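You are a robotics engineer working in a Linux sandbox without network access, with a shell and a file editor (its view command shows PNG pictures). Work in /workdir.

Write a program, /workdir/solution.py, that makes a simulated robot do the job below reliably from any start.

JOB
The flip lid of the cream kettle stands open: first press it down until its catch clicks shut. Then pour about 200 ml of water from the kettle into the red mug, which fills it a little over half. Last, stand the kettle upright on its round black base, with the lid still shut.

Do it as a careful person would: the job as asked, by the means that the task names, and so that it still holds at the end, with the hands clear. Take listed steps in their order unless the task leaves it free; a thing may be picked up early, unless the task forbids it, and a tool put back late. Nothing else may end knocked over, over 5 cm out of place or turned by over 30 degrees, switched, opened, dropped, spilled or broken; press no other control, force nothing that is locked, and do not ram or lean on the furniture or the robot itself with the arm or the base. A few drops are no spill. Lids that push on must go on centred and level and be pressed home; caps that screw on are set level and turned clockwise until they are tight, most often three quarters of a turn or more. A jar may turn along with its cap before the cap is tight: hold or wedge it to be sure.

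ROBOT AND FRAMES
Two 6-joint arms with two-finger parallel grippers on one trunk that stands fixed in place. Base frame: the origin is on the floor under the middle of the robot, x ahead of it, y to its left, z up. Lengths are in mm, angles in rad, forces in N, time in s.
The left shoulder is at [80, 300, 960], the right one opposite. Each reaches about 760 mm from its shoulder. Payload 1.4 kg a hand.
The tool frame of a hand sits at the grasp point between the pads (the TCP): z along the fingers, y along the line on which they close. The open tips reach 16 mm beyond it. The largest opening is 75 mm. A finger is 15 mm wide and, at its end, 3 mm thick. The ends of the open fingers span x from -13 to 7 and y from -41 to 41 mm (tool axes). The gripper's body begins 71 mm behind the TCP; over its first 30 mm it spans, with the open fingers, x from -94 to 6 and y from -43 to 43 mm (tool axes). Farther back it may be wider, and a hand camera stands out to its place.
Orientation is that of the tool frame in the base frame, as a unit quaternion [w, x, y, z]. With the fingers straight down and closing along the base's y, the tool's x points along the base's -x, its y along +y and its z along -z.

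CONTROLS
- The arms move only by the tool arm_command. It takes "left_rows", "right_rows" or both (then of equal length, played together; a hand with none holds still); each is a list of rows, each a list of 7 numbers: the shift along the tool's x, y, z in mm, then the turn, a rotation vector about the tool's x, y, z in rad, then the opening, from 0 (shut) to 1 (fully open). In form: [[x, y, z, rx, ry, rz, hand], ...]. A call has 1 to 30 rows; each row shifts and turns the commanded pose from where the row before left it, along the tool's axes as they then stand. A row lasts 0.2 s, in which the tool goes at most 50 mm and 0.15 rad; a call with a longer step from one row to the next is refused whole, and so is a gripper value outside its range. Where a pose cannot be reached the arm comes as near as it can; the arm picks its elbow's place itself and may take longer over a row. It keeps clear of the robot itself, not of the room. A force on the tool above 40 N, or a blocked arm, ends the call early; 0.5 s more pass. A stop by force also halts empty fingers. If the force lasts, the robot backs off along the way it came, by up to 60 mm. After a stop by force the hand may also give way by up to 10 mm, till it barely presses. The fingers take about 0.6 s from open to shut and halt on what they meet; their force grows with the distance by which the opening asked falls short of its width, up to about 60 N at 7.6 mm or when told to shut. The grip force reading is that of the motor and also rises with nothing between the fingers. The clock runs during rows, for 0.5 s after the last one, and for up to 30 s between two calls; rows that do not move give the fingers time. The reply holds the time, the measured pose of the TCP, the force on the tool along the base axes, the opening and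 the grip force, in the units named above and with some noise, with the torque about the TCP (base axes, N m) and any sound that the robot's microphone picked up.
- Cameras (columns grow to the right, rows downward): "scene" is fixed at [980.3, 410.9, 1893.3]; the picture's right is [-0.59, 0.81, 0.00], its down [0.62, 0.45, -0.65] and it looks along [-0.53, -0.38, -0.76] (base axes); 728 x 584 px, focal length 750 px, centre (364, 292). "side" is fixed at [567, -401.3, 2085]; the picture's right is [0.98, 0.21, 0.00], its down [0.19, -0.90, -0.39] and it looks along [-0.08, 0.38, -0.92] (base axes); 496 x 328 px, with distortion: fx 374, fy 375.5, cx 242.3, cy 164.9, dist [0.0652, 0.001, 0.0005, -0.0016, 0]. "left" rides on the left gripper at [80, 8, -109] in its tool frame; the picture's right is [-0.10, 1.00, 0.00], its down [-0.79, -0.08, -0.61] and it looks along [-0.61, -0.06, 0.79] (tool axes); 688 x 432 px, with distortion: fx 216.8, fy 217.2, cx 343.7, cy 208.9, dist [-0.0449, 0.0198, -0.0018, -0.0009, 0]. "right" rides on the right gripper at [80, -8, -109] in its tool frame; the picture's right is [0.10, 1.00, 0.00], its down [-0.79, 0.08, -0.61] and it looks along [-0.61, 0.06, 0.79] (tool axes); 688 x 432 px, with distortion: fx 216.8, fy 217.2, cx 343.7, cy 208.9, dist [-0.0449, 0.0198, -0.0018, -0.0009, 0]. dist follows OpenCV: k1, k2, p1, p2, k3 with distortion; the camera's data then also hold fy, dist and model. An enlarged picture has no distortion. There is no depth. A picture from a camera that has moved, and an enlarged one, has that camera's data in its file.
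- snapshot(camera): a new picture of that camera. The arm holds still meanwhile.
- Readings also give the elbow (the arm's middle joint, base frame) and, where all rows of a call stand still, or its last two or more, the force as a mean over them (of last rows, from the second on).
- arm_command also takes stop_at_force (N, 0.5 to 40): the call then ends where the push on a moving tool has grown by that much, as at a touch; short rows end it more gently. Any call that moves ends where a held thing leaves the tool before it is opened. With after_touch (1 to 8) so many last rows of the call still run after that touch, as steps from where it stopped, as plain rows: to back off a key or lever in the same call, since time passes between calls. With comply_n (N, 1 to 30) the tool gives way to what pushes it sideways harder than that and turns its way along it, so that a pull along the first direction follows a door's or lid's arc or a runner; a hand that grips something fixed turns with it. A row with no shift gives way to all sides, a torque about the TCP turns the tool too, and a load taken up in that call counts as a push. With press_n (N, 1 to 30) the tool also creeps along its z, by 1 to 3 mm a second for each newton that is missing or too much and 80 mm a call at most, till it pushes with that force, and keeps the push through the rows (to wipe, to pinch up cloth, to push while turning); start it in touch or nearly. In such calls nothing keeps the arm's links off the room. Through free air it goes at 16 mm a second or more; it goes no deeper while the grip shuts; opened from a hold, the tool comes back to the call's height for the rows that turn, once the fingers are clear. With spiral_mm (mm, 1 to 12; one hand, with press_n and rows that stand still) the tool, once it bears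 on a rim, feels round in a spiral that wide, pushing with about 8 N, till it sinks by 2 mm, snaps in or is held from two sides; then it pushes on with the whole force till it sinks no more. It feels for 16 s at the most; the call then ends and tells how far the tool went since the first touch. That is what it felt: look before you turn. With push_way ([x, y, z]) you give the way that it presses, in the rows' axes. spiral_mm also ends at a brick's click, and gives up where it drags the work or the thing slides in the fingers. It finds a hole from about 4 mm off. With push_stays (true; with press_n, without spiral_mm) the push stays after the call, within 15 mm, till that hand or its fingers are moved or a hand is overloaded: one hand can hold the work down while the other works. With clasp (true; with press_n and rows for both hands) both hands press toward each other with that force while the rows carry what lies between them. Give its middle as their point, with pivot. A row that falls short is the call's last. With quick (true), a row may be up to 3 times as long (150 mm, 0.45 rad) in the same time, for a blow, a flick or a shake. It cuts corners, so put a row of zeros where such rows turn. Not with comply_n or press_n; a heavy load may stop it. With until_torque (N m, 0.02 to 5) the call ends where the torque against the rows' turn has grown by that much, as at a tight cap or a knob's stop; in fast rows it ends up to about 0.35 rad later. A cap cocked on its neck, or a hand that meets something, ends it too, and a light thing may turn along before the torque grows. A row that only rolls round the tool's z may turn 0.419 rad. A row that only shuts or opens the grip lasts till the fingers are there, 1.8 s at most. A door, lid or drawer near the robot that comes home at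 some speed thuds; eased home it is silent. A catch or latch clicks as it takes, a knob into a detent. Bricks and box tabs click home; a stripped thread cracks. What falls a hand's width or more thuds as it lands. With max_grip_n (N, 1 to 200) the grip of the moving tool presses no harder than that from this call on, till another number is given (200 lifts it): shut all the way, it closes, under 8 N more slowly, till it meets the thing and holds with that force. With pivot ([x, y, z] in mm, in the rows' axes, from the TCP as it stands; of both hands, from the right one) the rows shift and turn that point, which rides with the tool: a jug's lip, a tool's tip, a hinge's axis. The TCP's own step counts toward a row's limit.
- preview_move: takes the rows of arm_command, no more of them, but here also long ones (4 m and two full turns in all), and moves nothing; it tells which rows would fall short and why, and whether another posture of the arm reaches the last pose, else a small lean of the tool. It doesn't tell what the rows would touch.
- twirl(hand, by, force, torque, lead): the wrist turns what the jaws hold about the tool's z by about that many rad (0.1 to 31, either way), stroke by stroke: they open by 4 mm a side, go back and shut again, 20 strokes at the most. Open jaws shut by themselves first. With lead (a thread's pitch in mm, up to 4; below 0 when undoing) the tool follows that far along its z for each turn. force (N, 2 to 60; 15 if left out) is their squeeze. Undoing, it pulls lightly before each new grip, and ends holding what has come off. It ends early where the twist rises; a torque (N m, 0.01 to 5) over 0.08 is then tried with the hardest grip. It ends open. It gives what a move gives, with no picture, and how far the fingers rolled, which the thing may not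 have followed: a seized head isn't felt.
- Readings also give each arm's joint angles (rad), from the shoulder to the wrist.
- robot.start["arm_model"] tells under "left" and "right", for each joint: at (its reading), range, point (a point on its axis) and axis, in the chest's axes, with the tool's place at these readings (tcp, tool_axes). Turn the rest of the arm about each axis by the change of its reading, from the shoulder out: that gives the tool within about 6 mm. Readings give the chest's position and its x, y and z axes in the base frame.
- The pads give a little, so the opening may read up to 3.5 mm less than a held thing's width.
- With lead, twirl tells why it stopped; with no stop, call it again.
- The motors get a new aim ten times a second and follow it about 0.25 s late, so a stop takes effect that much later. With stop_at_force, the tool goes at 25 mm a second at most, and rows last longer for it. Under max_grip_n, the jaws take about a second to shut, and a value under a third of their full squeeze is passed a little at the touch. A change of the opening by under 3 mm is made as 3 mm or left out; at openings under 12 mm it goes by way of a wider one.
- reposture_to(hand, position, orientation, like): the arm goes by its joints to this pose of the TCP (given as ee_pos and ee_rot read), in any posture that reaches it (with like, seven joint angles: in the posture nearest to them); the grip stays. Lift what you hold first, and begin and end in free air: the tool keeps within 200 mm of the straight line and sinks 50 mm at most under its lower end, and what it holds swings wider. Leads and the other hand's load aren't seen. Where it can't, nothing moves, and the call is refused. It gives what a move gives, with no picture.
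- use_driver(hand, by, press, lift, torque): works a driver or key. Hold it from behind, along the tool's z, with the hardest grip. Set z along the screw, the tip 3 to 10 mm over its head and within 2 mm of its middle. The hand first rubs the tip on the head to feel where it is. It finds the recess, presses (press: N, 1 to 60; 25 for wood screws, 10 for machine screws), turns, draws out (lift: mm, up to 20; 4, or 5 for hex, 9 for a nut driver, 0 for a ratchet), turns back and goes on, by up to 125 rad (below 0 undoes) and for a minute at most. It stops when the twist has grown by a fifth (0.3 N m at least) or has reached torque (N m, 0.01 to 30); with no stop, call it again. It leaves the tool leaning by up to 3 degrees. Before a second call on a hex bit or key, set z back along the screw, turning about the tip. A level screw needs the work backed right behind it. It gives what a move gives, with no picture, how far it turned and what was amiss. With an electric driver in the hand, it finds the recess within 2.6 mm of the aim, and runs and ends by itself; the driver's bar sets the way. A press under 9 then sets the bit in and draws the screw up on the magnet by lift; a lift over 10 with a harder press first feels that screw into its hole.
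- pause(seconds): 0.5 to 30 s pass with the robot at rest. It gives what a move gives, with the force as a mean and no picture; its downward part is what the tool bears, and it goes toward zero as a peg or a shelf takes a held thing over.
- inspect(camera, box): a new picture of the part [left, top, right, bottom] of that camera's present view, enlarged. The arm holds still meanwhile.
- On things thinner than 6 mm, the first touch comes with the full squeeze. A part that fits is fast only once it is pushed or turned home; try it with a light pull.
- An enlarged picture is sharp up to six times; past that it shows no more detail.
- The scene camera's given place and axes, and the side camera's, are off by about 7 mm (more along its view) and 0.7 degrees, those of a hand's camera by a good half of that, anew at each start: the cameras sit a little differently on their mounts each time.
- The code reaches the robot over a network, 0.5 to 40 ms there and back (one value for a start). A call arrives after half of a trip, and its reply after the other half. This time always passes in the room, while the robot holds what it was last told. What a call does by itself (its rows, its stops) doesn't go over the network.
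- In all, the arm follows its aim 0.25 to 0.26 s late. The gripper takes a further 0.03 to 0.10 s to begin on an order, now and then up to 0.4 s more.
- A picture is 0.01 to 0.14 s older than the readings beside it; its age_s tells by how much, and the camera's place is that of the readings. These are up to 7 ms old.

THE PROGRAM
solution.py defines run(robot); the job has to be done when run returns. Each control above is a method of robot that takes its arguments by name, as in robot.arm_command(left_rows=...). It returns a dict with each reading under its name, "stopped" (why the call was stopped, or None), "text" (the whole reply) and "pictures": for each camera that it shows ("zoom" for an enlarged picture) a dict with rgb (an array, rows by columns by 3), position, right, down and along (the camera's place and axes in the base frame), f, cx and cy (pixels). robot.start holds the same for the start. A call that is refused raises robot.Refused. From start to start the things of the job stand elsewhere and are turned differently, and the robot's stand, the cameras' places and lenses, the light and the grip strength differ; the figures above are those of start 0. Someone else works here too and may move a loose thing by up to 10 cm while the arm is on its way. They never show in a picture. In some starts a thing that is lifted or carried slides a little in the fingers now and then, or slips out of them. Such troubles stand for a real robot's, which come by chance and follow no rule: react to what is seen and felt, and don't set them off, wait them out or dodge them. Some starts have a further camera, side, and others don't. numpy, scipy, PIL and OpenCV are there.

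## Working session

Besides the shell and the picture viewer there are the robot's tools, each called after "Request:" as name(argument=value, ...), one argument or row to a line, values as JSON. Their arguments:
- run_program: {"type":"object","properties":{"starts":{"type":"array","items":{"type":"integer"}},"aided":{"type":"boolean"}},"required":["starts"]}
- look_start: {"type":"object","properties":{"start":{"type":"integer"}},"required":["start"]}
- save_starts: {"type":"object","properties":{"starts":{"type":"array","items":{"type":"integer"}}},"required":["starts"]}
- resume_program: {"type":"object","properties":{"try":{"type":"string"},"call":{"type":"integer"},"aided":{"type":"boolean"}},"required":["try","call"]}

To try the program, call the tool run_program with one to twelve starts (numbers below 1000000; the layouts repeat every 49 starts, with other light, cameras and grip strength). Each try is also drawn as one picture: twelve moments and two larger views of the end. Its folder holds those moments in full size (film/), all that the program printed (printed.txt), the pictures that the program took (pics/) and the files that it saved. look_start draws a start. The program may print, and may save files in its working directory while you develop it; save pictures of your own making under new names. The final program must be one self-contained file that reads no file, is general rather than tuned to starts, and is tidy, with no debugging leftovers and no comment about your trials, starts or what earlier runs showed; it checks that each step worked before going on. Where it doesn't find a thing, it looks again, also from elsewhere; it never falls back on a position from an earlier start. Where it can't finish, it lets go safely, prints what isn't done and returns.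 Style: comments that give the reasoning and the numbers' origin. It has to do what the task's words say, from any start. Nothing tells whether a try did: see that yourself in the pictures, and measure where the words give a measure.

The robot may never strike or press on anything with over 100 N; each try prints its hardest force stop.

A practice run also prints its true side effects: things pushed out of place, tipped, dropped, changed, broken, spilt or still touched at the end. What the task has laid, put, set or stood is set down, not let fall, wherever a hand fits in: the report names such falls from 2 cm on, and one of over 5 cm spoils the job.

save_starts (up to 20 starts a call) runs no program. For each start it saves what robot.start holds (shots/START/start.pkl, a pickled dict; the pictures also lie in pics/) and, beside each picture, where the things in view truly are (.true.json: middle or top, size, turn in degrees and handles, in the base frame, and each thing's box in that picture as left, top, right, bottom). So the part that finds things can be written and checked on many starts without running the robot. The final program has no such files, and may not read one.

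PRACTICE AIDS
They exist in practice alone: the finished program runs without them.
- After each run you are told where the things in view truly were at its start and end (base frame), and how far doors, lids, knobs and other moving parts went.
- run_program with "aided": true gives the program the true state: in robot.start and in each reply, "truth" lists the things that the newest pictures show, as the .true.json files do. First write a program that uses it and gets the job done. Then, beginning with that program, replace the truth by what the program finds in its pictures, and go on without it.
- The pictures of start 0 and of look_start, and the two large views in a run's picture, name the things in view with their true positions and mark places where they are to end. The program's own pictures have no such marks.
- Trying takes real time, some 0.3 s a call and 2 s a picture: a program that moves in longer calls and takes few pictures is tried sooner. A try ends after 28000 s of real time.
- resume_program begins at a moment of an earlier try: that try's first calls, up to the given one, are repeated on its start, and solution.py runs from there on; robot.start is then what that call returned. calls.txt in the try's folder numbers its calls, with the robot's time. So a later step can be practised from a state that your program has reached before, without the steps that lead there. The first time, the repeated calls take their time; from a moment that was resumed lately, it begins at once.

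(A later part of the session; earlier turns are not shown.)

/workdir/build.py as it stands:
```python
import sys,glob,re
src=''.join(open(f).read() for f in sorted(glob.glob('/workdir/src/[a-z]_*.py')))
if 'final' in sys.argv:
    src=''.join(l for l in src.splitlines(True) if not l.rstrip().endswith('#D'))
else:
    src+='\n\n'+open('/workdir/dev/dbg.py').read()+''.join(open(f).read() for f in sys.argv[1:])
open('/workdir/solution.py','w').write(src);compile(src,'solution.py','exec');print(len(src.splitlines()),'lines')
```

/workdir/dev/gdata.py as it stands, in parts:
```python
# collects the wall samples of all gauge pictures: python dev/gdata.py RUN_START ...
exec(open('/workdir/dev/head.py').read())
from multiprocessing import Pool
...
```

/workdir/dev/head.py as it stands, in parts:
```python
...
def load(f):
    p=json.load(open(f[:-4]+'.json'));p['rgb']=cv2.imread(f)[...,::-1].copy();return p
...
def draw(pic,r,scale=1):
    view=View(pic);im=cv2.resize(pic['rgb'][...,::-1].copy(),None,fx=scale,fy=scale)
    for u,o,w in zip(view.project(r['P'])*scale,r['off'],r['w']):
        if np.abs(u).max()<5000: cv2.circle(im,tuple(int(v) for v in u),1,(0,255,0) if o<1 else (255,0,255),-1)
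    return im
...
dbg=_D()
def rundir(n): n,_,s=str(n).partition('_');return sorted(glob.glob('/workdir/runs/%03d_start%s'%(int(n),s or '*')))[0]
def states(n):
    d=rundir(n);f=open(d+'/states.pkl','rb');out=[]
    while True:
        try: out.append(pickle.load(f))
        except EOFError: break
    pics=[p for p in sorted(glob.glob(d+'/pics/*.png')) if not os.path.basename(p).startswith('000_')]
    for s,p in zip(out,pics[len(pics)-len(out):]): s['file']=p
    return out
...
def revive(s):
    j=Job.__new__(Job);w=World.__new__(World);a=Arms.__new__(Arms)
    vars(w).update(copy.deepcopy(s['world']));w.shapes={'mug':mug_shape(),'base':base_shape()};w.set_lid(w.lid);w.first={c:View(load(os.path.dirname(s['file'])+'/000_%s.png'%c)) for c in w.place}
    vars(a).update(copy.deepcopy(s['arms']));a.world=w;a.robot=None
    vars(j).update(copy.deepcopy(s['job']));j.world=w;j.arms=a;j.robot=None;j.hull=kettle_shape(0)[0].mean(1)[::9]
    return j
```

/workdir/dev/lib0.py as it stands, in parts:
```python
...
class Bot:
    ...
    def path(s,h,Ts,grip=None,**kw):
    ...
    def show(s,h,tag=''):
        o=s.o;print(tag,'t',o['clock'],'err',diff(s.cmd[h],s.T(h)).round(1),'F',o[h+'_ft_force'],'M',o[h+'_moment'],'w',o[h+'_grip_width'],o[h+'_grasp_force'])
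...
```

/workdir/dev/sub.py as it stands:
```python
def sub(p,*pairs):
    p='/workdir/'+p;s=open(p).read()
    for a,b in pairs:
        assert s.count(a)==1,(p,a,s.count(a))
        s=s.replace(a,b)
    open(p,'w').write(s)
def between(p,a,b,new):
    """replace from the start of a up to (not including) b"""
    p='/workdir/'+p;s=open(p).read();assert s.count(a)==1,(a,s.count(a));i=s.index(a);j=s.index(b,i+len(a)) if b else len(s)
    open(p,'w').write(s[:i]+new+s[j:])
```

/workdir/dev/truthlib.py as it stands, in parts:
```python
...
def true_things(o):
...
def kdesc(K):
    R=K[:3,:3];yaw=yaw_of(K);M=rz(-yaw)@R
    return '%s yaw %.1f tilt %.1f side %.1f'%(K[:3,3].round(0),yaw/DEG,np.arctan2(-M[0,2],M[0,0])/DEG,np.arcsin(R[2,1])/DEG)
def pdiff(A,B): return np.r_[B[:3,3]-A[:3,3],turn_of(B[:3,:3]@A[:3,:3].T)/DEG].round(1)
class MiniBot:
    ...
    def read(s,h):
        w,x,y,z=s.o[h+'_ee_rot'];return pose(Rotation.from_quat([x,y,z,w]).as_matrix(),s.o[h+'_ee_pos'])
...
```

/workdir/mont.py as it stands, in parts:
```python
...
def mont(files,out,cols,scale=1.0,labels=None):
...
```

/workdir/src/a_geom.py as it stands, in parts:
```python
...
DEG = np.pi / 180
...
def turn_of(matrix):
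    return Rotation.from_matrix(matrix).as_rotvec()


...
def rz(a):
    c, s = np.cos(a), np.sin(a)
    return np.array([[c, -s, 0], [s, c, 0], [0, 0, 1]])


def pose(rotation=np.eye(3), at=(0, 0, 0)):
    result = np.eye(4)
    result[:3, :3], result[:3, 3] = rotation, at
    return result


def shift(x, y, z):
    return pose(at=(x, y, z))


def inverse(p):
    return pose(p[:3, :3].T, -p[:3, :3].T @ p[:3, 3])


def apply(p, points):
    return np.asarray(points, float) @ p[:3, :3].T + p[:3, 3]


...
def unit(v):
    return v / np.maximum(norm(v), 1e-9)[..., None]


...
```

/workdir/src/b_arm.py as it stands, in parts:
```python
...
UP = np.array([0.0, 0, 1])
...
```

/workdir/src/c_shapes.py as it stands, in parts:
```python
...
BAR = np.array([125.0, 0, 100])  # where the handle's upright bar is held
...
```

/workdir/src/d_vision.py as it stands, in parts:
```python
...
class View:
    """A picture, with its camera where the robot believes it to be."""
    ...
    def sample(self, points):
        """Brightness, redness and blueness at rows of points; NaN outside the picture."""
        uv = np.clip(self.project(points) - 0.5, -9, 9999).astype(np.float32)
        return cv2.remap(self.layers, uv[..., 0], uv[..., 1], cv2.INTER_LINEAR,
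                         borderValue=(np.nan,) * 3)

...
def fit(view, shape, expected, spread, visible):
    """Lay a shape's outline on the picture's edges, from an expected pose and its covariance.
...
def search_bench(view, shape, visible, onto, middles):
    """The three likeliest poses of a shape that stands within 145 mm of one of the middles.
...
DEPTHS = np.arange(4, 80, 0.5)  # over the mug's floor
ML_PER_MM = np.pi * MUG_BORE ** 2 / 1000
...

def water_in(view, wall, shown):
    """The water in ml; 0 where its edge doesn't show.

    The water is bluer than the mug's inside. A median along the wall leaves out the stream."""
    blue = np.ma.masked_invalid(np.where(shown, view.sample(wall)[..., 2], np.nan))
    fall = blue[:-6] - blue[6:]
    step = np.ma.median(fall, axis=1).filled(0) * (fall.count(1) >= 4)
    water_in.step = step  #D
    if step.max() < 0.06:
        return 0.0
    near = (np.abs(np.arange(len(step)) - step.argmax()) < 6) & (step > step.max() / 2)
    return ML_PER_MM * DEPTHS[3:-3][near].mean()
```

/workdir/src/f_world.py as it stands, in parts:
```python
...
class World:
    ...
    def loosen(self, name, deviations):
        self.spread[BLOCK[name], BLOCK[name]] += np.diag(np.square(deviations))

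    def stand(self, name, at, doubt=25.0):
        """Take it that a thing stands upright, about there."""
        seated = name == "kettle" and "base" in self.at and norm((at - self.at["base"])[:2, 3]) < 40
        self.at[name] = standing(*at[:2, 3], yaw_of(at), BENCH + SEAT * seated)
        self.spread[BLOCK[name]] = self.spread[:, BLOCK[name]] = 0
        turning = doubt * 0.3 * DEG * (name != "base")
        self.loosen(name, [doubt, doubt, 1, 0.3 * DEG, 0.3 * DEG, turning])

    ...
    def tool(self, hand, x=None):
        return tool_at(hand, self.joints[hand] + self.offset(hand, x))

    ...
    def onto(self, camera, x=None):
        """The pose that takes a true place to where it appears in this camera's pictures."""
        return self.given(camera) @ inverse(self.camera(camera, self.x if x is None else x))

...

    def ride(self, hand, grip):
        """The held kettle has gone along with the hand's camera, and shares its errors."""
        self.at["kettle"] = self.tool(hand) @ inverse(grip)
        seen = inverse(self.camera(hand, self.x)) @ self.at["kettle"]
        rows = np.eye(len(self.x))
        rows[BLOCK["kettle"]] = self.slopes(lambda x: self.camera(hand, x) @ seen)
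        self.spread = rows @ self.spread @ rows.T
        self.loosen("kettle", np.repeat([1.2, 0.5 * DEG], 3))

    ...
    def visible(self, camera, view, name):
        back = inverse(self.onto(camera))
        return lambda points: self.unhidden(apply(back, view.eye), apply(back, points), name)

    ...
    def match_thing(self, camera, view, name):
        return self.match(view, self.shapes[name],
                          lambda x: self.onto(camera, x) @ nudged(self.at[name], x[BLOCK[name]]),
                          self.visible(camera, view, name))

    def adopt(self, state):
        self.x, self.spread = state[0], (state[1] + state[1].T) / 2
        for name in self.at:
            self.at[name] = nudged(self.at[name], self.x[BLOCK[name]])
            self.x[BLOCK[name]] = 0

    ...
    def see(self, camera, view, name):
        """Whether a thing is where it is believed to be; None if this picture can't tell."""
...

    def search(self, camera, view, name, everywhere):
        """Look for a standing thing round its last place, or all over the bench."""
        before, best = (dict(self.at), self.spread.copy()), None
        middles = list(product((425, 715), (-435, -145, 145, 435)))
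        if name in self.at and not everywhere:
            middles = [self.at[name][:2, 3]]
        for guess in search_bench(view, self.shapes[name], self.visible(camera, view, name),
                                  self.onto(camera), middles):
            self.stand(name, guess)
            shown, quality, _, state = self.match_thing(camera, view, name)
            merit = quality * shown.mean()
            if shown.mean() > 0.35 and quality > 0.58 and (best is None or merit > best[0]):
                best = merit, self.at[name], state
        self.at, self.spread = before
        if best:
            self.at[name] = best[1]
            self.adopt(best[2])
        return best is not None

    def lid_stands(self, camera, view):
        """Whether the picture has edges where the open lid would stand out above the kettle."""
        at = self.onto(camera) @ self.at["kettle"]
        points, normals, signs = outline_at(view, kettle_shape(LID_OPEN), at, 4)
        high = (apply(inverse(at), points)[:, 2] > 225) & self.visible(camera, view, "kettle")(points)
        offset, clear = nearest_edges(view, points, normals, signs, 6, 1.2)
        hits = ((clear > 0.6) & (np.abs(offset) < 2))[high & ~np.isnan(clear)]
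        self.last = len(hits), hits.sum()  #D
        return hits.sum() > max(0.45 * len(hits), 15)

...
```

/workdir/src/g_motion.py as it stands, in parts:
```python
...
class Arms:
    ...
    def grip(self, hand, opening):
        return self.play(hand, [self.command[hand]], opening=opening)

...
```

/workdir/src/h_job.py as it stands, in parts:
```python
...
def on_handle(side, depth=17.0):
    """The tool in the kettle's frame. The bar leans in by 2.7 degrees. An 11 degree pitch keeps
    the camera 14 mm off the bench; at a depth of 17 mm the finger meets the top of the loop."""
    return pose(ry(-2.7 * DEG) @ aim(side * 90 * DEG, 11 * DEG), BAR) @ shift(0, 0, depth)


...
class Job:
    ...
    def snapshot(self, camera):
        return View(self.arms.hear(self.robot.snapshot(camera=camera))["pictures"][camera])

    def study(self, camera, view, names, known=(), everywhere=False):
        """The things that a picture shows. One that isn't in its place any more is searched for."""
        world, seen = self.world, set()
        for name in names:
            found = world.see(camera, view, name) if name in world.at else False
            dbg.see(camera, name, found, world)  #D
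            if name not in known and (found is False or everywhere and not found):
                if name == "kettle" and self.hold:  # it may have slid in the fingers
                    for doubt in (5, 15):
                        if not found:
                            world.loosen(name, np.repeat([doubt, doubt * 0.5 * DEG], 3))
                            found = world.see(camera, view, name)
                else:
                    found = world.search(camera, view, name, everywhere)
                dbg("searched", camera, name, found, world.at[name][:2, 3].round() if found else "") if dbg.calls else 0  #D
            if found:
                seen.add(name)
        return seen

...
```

View /workdir/v/a.png

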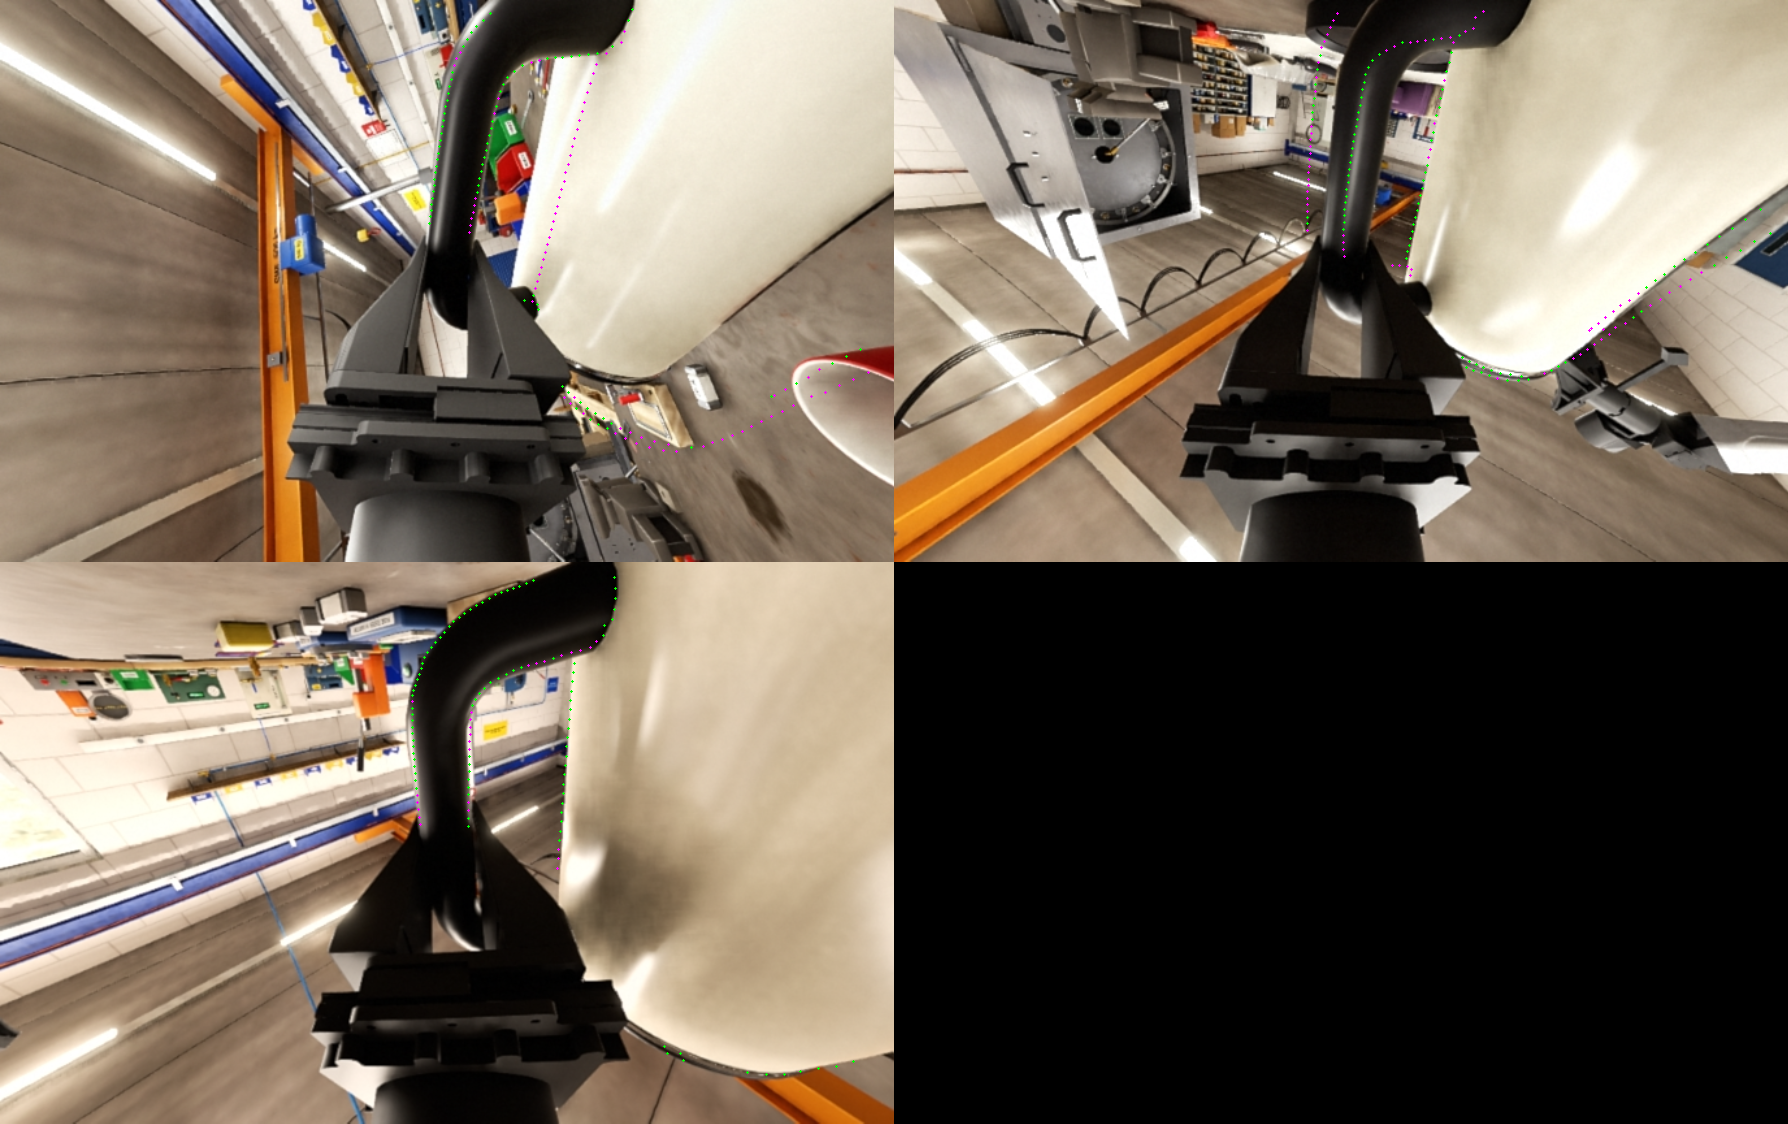

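```bash
cd /workdir && cat dev/res.py; cat > dev/x.py <<'E'

def run(robot):
    exec(open('/workdir/dev/truthlib.py').read(),globals())
    o=robot.snapshot(camera='scene');T=true_things(o)
    print(kdesc(T['kettle']))
    import pickle;pickle.dump((T,{k:v for k,v in o.items() if k!='pictures'}),open('T.pkl','wb'))
E
python build.py dev/x.py
```

```text
import copy as _copy
def resumed(robot,run,calls):
    import glob
    n,_,s=run.partition('_');d=glob.glob('/workdir/runs/%03d_start%s'%(int(n),s or '*'))[0];f=open(d+'/states.pkl','rb')
    while True:
        s=pickle.load(f)
        if s['calls']==calls: break
    robot=dbg.wrap(robot);dbg.calls=calls;dbg.truth=s['truth']
    robot.start=pickle.load(open('/workdir/shots/%s/start.pkl'%d.split('start')[1],'rb'))
    j=Job(robot);vars(j.world).update(s['world']);j.world.set_lid(j.world.lid);vars(j.arms).update(s['arms']);vars(j).update(s['job']);dbg.job=j
    return j
1692 lines
```

Request:
resume_program(
  try="030_start8",
  call=69,
  aided=true,
)

```text
start 8: the program ran to its end; ended at 99 s after 1 calls; force stops 0; side effects: kettle tipped; kettle is still touched; picture: runs/031_start8/film.png
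truly, at the start (base frame, mm): kettle lid middle [523.0, -109.0, 1186.0], turned to 81.8 degrees (shut 0.0, open 82.0); kettle middle [501.0, -109.0, 1028.0], turned -1.0 degrees; mug middle [403.0, -272.0, 977.0], turned 87.0 degrees; kettle base middle [693.0, 108.0, 942.0], turned -151.0 degrees; battery pack middle [542.0, 544.0, 966.0], turned 138.0 degrees; cordless drill pack right latch middle [575.0, 521.0, 1000.0], turned to -0.0 degrees (shut 0.0, open 8.0); kettle switch middle [524.0, -206.0, 952.0], turned to 0.0 degrees (shut 0.0, open 14.0); assembly bench third drawer middle [556.0, 150.0, 762.0], slid to 0.0 (shut 0.0, open 379.0); assembly bench fourth drawer middle [556.0, -450.0, 762.0], slid to 0.0 (shut 0.0, open 379.0); bench sponge middle [650.0, -500.0, 945.0]
truly, at the end (base frame, mm): kettle lid middle [393.0, -394.0, 1164.0], turned to -0.0 degrees (shut 0.0, open 82.0); kettle middle [309.0, -452.0, 1141.0], turned -173.0 degrees; mug middle [402.0, -273.0, 977.0], turned 86.0 degrees; kettle base middle [693.0, 108.0, 942.0], turned -151.0 degrees; kettle switch middle [195.0, -417.0, 1103.0], turned to -0.0 degrees (shut 0.0, open 14.0)
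truly, parts that move: kettle lid turns from 0 (shut) to 82 (open) degrees: 81.8 at the start, -0 to 81.8 on the way, -0 at the end; cordless drill pack right latch turns from 0 (shut) to 8 (open) degrees: -0 at the start, -0 to -0 on the way, -0 at the end; kettle switch turns from 0 (shut) to 14 (open) degrees: 0 at the start, 0 to 0 on the way, -0 at the end; assembly bench third drawer slides from 0 (shut) to 379 (open) mm: 0 at the start, 0 to 0 on the way, 0 at the end; assembly bench fourth drawer slides from 0 (shut) to 379 (open) mm: 0 at the start, 0 to 0 on the way, 0 at the end; drilling jig clamp turns from 0 (shut) to 90 (open) degrees: -0 at the start, -0 to -0 on the way, -0 at the end; fuse tester test button slides from 0 (shut) to 5 (open) mm: -0 at the start, -0 to -0 on the way, -0 at the end; drilling jig wing screw turns from 0 (shut) to 1440 (open) degrees: 0 at the start, 0 to 0 on the way, 0 at the end
[ 259. -505. 1069.] yaw -148.3 tilt 61.4 side 14.2
```

```bash
cd /workdir && cat > t.py <<'E'
exec(open('dev/head.py').read())
S=states('30_8')
T,o=pickle.load(open('runs/031_start8/T.pkl','rb'))
s=[s for s in S if s['calls']==69][0]
j=revive(s);w=j.world;hand,side=j.hold
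g=inverse(T['kettle'])@w.tool(hand)
print(pdiff(on_handle(side),g), w.width)
rel=inverse(w.tool(hand))@T['kettle']@on_handle(side)
print('in tool axes',rel[:3,3].round(1),(turn_of(rel[:3,:3])/DEG).round(1))
for z in (100,130,150,160): print(z,apply(inverse(g),[125-(z-100)*.047,0,z]).round(1))
view=View(load(s['file']))
w.ride(hand,g);w.loosen('kettle',np.repeat([3,1.5*DEG],3))
shown,q,sur,state=w.match_thing(hand,view,'kettle');w.adopt(state);print(shown.sum(),q,sur,pdiff(on_handle(side),inverse(w.at['kettle'])@w.tool(hand)))
cv2.imwrite('v/a.png',draw(load(s['file']),fit.last,1.3))
E
python t.py
```

```text
[ -7.7 -21.2  49.8   4.8  -0.6  18.3] {'left': 75.0, 'right': 22.8}
in tool axes [ 48.4 -10.3  23.3] [17.6  5.7  4.1]
100 [46.6 -5.2  7.1]
130 [16.7 -6.   4.2]
150 [-3.2 -6.6  2.3]
160 [-13.2  -6.8   1.4]
160 0.80625 7.380529060054514 [ -2.1 -21.3  46.3   4.4  -1.   18.7]
```

```bash
cd /workdir && python - <<'E'
import sys; sys.path.insert(0,'dev')
from sub import *
between('src/d_vision.py','def water_in(view, wall, shown):',None,'''def water_in(view, wall, shown):
    """The water in ml; 0 where its edge doesn't show.

    Its edge is the highest step to a bluer colour, about 0.2 high; a lamp's glare on the water
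    makes others below it. A median along the wall leaves out the stream."""
    blue = np.ma.masked_invalid(np.where(shown, view.sample(wall)[..., 2], np.nan))
    fall = blue[:-6] - blue[6:]
    step = np.ma.median(fall, axis=1).filled(0) * (fall.count(1) >= 4)
    if step.max() < 0.07:
        return 0.0
    step[:max(np.flatnonzero(step >= 0.07)[-1] - 10, 0)] = 0
    return ML_PER_MM * DEPTHS[3:-3][step > step.max() / 2].mean()
''')
between('src/f_world.py','    def search(self, camera, view, name, everywhere):','    def lid_stands','''    def best_guess(self, camera, view, name, guesses, suppose):
        """Fit a thing from each guess that suppose() takes up; False if none of them fits."""
        before, best = (dict(self.at), self.spread.copy()), None
        for guess in guesses:
            suppose(guess)
            shown, quality, _, state = self.match_thing(camera, view, name)
            merit = quality * shown.mean()
            if shown.mean() > 0.35 and quality > 0.58 and (best is None or merit > best[0]):
                best = merit, self.at[name], state
        self.at, self.spread = before
        if best:
            self.at[name] = best[1]
            self.adopt(best[2])
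        return best is not None

    def search(self, camera, view, name, everywhere):
        """Look for a standing thing round its last place, or all over the bench."""
        middles = list(product((425, 715), (-435, -145, 145, 435)))
        if name in self.at and not everywhere:
            middles = [self.at[name][:2, 3]]
        guesses = search_bench(view, self.shapes[name], self.visible(camera, view, name),
                               self.onto(camera), middles)
        return self.best_guess(camera, view, name, guesses, lambda at: self.stand(name, at))

    def search_hand(self, camera, view, hand, grip):
        """Look for a kettle that has slid in the fingers: down its bar, outward along the
        finger's sloping back, and round the bar."""
        outward = unit(grip[:3, 2] * [1, 1, 0])
        grips = [pose(rz(swing * DEG), BAR + slide * (UP - 0.45 * outward)) @ shift(*-BAR) @ grip
                 for slide in (0, 16, 32, 48) for swing in (0, -15, 15)]
        return self.best_guess(camera, view, "kettle", grips, lambda g: self.ride(hand, g, 6))

''')
sub('src/f_world.py',
('def ride(self, hand, grip):','def ride(self, hand, grip, doubt=1.2):'),
('self.loosen("kettle", np.repeat([1.2, 0.5 * DEG], 3))','self.loosen("kettle", np.repeat([doubt, doubt * 0.5 * DEG], 3))'))
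sub('src/h_job.py',
('''                if name == "kettle" and self.hold:  # it may have slid in the fingers
                    for doubt in (5, 15):
                        if not found:
                            world.loosen(name, np.repeat([doubt, doubt * 0.5 * DEG], 3))
                            found = world.see(camera, view, name)
''','''                if name == "kettle" and self.hold:
                    found = world.search_hand(camera, view, self.hold[0], self.grip)
'''))
E
cat > t.py <<'E'
exec(open('dev/head.py').read())
for run,cs in (('30_8',(69,70,71,75,76,77,291,292,293)),('30_20',(159,160,161)),('30_18',(73,74,75))):
 S=states(run)
 for s in [s for s in S if s['calls'] in cs]:
    view=View(load(s['file']))
    j=revive(s);w=j.world;hand,side=j.hold
    t=time.time()
    log=[];m=w.match_thing
    def mt(*a):
        r=m(*a);log.append('%.2f/%.2f'%(r[1],r[0].mean()));return r
    w.match_thing=mt
    f=w.search_hand(s['camera'],view,hand,j.grip)
    print(run,s['calls'],s['camera'],f,pdiff(on_handle(side),inverse(w.at['kettle'])@w.tool(hand)),'%.1fs'%(time.time()-t),*log)
E
python t.py
```

```text
30_8 69 right True [ -1.8 -21.8  46.9   3.6  -1.6  18.5] 1.7s 0.19/0.33 0.23/0.27 0.75/0.43 0.49/0.35 0.45/0.21 0.81/0.42 0.47/0.35 0.57/0.20 0.46/0.44 0.50/0.35 0.62/0.22 0.85/0.41
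30_8 70 scene True [ -6.4 -21.8  34.4   3.6  -4.   18.7] 1.5s 0.36/0.67 0.41/0.48 0.79/0.83 0.36/0.68 0.40/0.48 0.78/0.83 0.41/0.73 0.46/0.48 0.78/0.83 0.54/0.88 0.35/0.51 0.78/0.83
30_8 71 side True [ -2.6 -21.9  43.8   4.6   0.4  18.1] 1.8s 0.22/0.86 0.22/0.76 0.78/0.74 0.22/0.90 0.14/0.55 0.78/0.74 0.43/0.84 0.11/0.54 0.79/0.73 0.43/0.84 0.15/0.86 0.79/0.74
30_8 75 right True [ -2.  -24.3  48.1   5.   -0.5  18.4] 1.8s 0.19/0.43 0.13/0.27 0.35/0.50 0.48/0.37 0.47/0.21 0.81/0.41 0.50/0.38 0.52/0.24 0.78/0.42 0.45/0.36 0.53/0.24 0.45/0.44
30_8 76 scene True [ 0.1 -8.4 18.   2.9  0.5 18.6] 1.7s 0.52/0.92 0.21/0.51 0.75/0.90 0.54/0.92 0.18/0.55 0.76/0.90 0.54/0.92 0.40/0.99 0.75/0.91 0.54/0.93 0.43/0.97 0.74/0.90
30_8 77 side True [ -2.1 -21.1  43.5   4.3  -0.6  19.3] 1.7s 0.34/0.95 0.11/0.57 0.72/0.94 0.36/0.95 0.18/0.74 0.74/0.94 0.61/0.92 0.13/0.88 0.75/0.94 0.61/0.92 0.16/0.91 0.77/0.94
30_8 291 left False [-2.4  3.6  1.4 -0.  -1.4  0.7] 2.0s 0.76/0.27 0.77/0.21 0.48/0.34 0.78/0.27 0.74/0.22 0.39/0.36 0.81/0.27 0.72/0.22 0.63/0.31 0.80/0.28 0.68/0.22 0.62/0.33
30_8 292 scene True [  4.  -14.1  39.8   4.3   0.4   1.7] 1.7s 0.66/0.78 0.43/0.85 0.57/0.73 0.66/0.78 0.42/0.83 0.60/0.73 0.67/0.78 0.44/0.85 0.59/0.73 0.67/0.78 0.45/0.85 0.59/0.73
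30_8 293 side True [ 6.1 -6.6 39.6  3.2 -0.7  0.6] 1.6s 0.80/0.83 0.30/0.88 0.56/0.84 0.82/0.83 0.63/0.85 0.54/0.83 0.84/0.84 0.66/0.85 0.74/0.81 0.85/0.85 0.63/0.86 0.74/0.80
30_20 159 right True [-4.  10.3 11.4  9.6 -1.3  5.8] 1.9s 0.81/0.39 0.54/0.27 0.46/0.44 0.82/0.39 0.71/0.28 0.49/0.41 0.48/0.37 0.40/0.30 0.44/0.45 0.56/0.38 0.36/0.32 0.39/0.49
30_20 160 scene False [-4.   9.9 11.4  9.5 -1.7  5.6] 1.6s 0.46/0.93 0.37/0.89 0.51/0.92 0.44/0.93 0.41/0.92 0.40/0.81 0.40/0.92 0.34/0.92 0.40/0.81 0.46/0.87 0.54/0.93 0.38/0.80
30_18 73 right False [-0.5  2.3 -6.4 -0.7 -0.8 -0.4] 1.8s 0.36/0.44 0.34/0.32 0.29/0.47 0.28/0.34 0.33/0.37 0.31/0.53 0.24/0.44 0.25/0.32 0.32/0.58 0.48/0.36 0.34/0.26 0.22/0.54
30_18 74 scene False [-0.5  2.3 -6.4 -0.7 -0.8 -0.4] 1.6s 0.18/0.86 0.25/0.83 0.23/0.75 0.20/0.84 0.22/0.81 0.24/0.77 0.21/0.81 0.29/0.73 0.19/0.77 0.28/0.91 0.27/0.74 0.20/0.95
30_18 75 side False [-0.5  2.4 -6.4 -0.7 -0.8 -0.4] 1.5s 0.23/0.97 0.22/0.94 0.29/0.91 0.26/0.95 0.20/0.88 0.29/0.92 0.28/0.94 0.20/0.85 0.31/0.93 0.27/0.95 0.30/1.00 0.27/0.98
```

```bash
cd /workdir && python - <<'E'
import sys; sys.path.insert(0,'dev')
from sub import *
sub('src/f_world.py',
('''            merit = quality * shown.mean()
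            if shown.mean() > 0.35 and quality > 0.58 and (best is None or merit > best[0]):
''','''            merit, enough = quality ** 2 * shown.mean(), shown.mean() > 0.35 or shown.sum() > 100
            if enough and quality > 0.58 and (best is None or merit > best[0]):
'''))
E
grep -H "miss" runs/0{25,29,30}*/dbg.txt | grep -v "start8\|start18" | sed 's/runs.//; s/.dbg.txt//' | cut -c1-90
cat > t.py <<'E'
exec(open('dev/head.py').read())
ims=[]
for run,cs in (('30_8',(91,111)),('30_22',None)):
 S=states(run)
 if cs is None: cs=[int(l.split()[0])-1 for l in open(rundir(run)+'/dbg.txt') if 'miss' in l]
 for s in [s for s in S if s['calls'] in cs]:
    view=View(load(s['file']))
    j=revive(s);w=j.world
    shown,q,sur,state=w.match_thing(s['camera'],view,'kettle');print(run,s['calls'],shown.sum(),q,sur)
    ims.append(draw(load(s['file']),fit.last,1.3))
mont(ims,'v/a.png',2)
E
python t.py
```

```text
025_start1:21 40s   miss right kettle [329.     0.29   7.38]
029_start13:51 73s   miss right kettle [230.     0.48   1.72]
029_start15:0 0s   miss left kettle [83.   0.2 11.2]
030_start20:160 124s   miss right kettle [156.     0.49   5.31]
030_start21:47 59s   miss scene mug [69.    0.43  0.52]
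030_start22:22 39s   miss right kettle [271.     0.34   7.79]
30_8 91 195 0.47692307692307695 8.262797526891562
30_8 111 184 0.43478260869565216 3.383094292968313
30_22 21 271 0.33948339483394835 7.788838158064993
```

View /workdir/v/a.png

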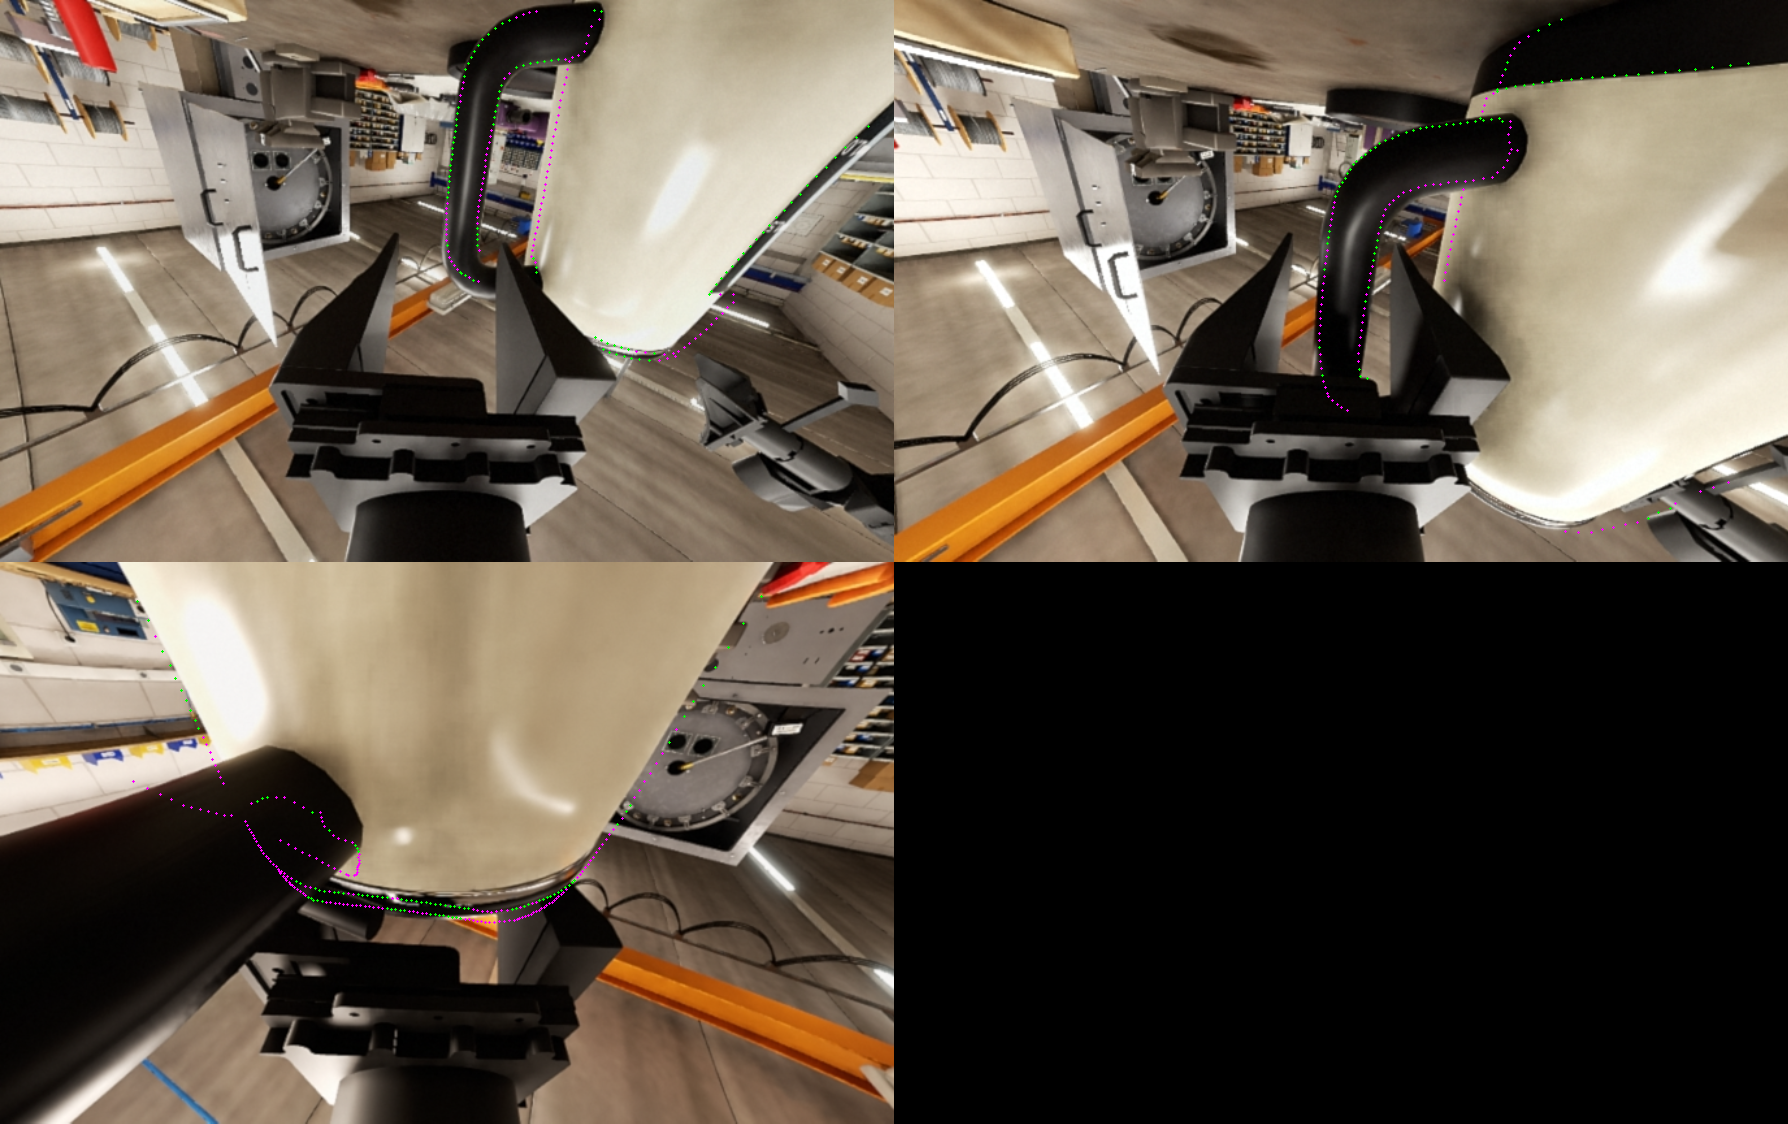

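```bash
cd /workdir && for s in 18 8; do grep "pour \|poured\|carried" runs/030_start$s/dbg.txt | sed 's/\[.*\] \[.*\] yaw/yaw/' | cut -c1-130; done
```

```text
71 85s pour 0.081 232.00000000000003
126 133s pour 0.092 232.00000000000003
130 141s carried [ 273. -412. 1081.] yaw -128.0 tilt 67.1 side -0.9 off [-5.4 -4.9 -4.5 -1.1  2.   0. ] grip [-1.   4.   1.2  0.3 
139 147s pour 68.0 yaw -127.8 tilt 67.9 side 0.0 grip [-1.3  5.6  2.8  0.6 -1.4  1.6]
146 150s pour 70.0 yaw -129.6 tilt 70.0 side 0.1 grip [-1.8  8.4  4.6  1.6 -1.8  2.6]
153 154s pour 72.0 yaw -129.3 tilt 72.4 side 0.0 grip [-2.3 10.5  5.2  2.4 -2.   3.3]
164 160s pour 74.0 yaw -128.8 tilt 74.3 side 0.1 grip [-3.3 12.5  6.2  2.8 -2.2  4.1]
175 166s pour 76.0 yaw -128.2 tilt 76.6 side -0.3 grip [-3.9 14.1  6.5  3.  -2.3  4.7]
194 176s pour 78.0 yaw -127.7 tilt 78.6 side -0.3 grip [-4.2 15.1  6.8  3.1 -2.4  5.1]
211 185s pour 80.0 yaw -128.2 tilt 79.2 side -0.3 grip [-4.9 15.   7.8  3.5 -2.8  5.4]
232 196s pour 82.0 yaw -128.1 tilt 81.5 side 0.1 grip [-4.9 14.7  7.9  3.7 -2.9  5.4]
245 203s pour 82.9 yaw -128.4 tilt 82.1 side 0.8 grip [-4.6 14.4  8.2  4.  -2.9  5.5]
257 211s poured scene 200 [ 285. -402. 1066.] yaw -128.1 tilt 63.5 side 1.4 grip [-4.8 13.8  8.   4.3 -3.   5.3]
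262 220s carried [525. 215. 948.] yaw -78.9 tilt 0.9 side -1.8 off [-8.9 -0.5  2.4 -1.2  1.6  1.1] grip [-3.9 10.4  8.3  5.5 -2.5 
67 91s pour 0.107 224.0
78 109s carried [517. -49. 930.] yaw -35.8 tilt 0.5 side 0.1 off [36.8 50.7 -0.  -0.2 -0.5 -5.8] grip [ -3.9 -47.   38.    4.   -0
132 143s pour 0.063 226.0
137 151s carried [ 255. -441. 1087.] yaw -136.0 tilt 65.2 side -0.1 off [-5.   2.1  1.8 -0.1  0.2 -2. ] grip [-3.1  8.7  0.8  1.3 
149 160s pour 68.0 yaw -135.1 tilt 68.0 side -0.3 grip [-4.   8.6  1.5  1.7 -1.7  6.4]
156 164s pour 70.0 yaw -134.2 tilt 69.6 side -0.2 grip [-4.   9.   1.6  1.9 -1.8  6.5]
163 168s pour 72.0 yaw -134.2 tilt 72.0 side -0.5 grip [-4.1  8.9  1.8  2.  -1.8  6.6]
174 174s pour 74.0 yaw -133.9 tilt 74.0 side -0.8 grip [-4.4  9.   1.8  2.  -1.9  6.6]
185 179s pour 76.0 yaw -134.2 tilt 76.1 side -0.4 grip [-4.5  9.1  1.9  2.1 -2.   6.7]
206 191s pour 78.0 yaw -134.0 tilt 78.0 side 0.0 grip [-4.5  9.3  1.8  2.1 -2.1  6.8]
219 198s pour 80.0 yaw -134.7 tilt 79.5 side 0.3 grip [-4.7  9.2  2.   2.2 -2.1  6.9]
234 206s pour 82.0 yaw -134.5 tilt 81.6 side 0.3 grip [-4.4  9.3  1.6  2.2 -2.1  6.9]
249 214s pour 82.8 yaw -134.7 tilt 82.2 side 0.4 grip [-4.6  9.4  2.   2.2 -2.2  7. ]
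258 220s poured left 204 [ 265. -444. 1072.] yaw -135.6 tilt 64.0 side 2.1 grip [-4.5  9.5  2.   2.2 -2.1  6.9]
265 232s carried [473. 136. 939.] yaw -60.7 tilt 0.1 side -1.6 off [-7.1 -4.   8.5 -0.9  1.3 -0.7] grip [-4.2  7.8  5.6  3.6 -2.  
294 265s carried [724.  94. 953.] yaw -140.1 tilt -2.0 side 0.7 off [ 19.3 -11.7   7.1   0.7  -2.   -0.1] grip [-2.1 -6.7 23.8  4.
302 282s carried [736. 101. 946.] yaw -145.1 tilt 0.1 side -0.4 off [-5.7  1.8 -0.1  0.3  0.3 -0.1] grip [-2.2 -4.7 25.6  4.1 -2.1
```

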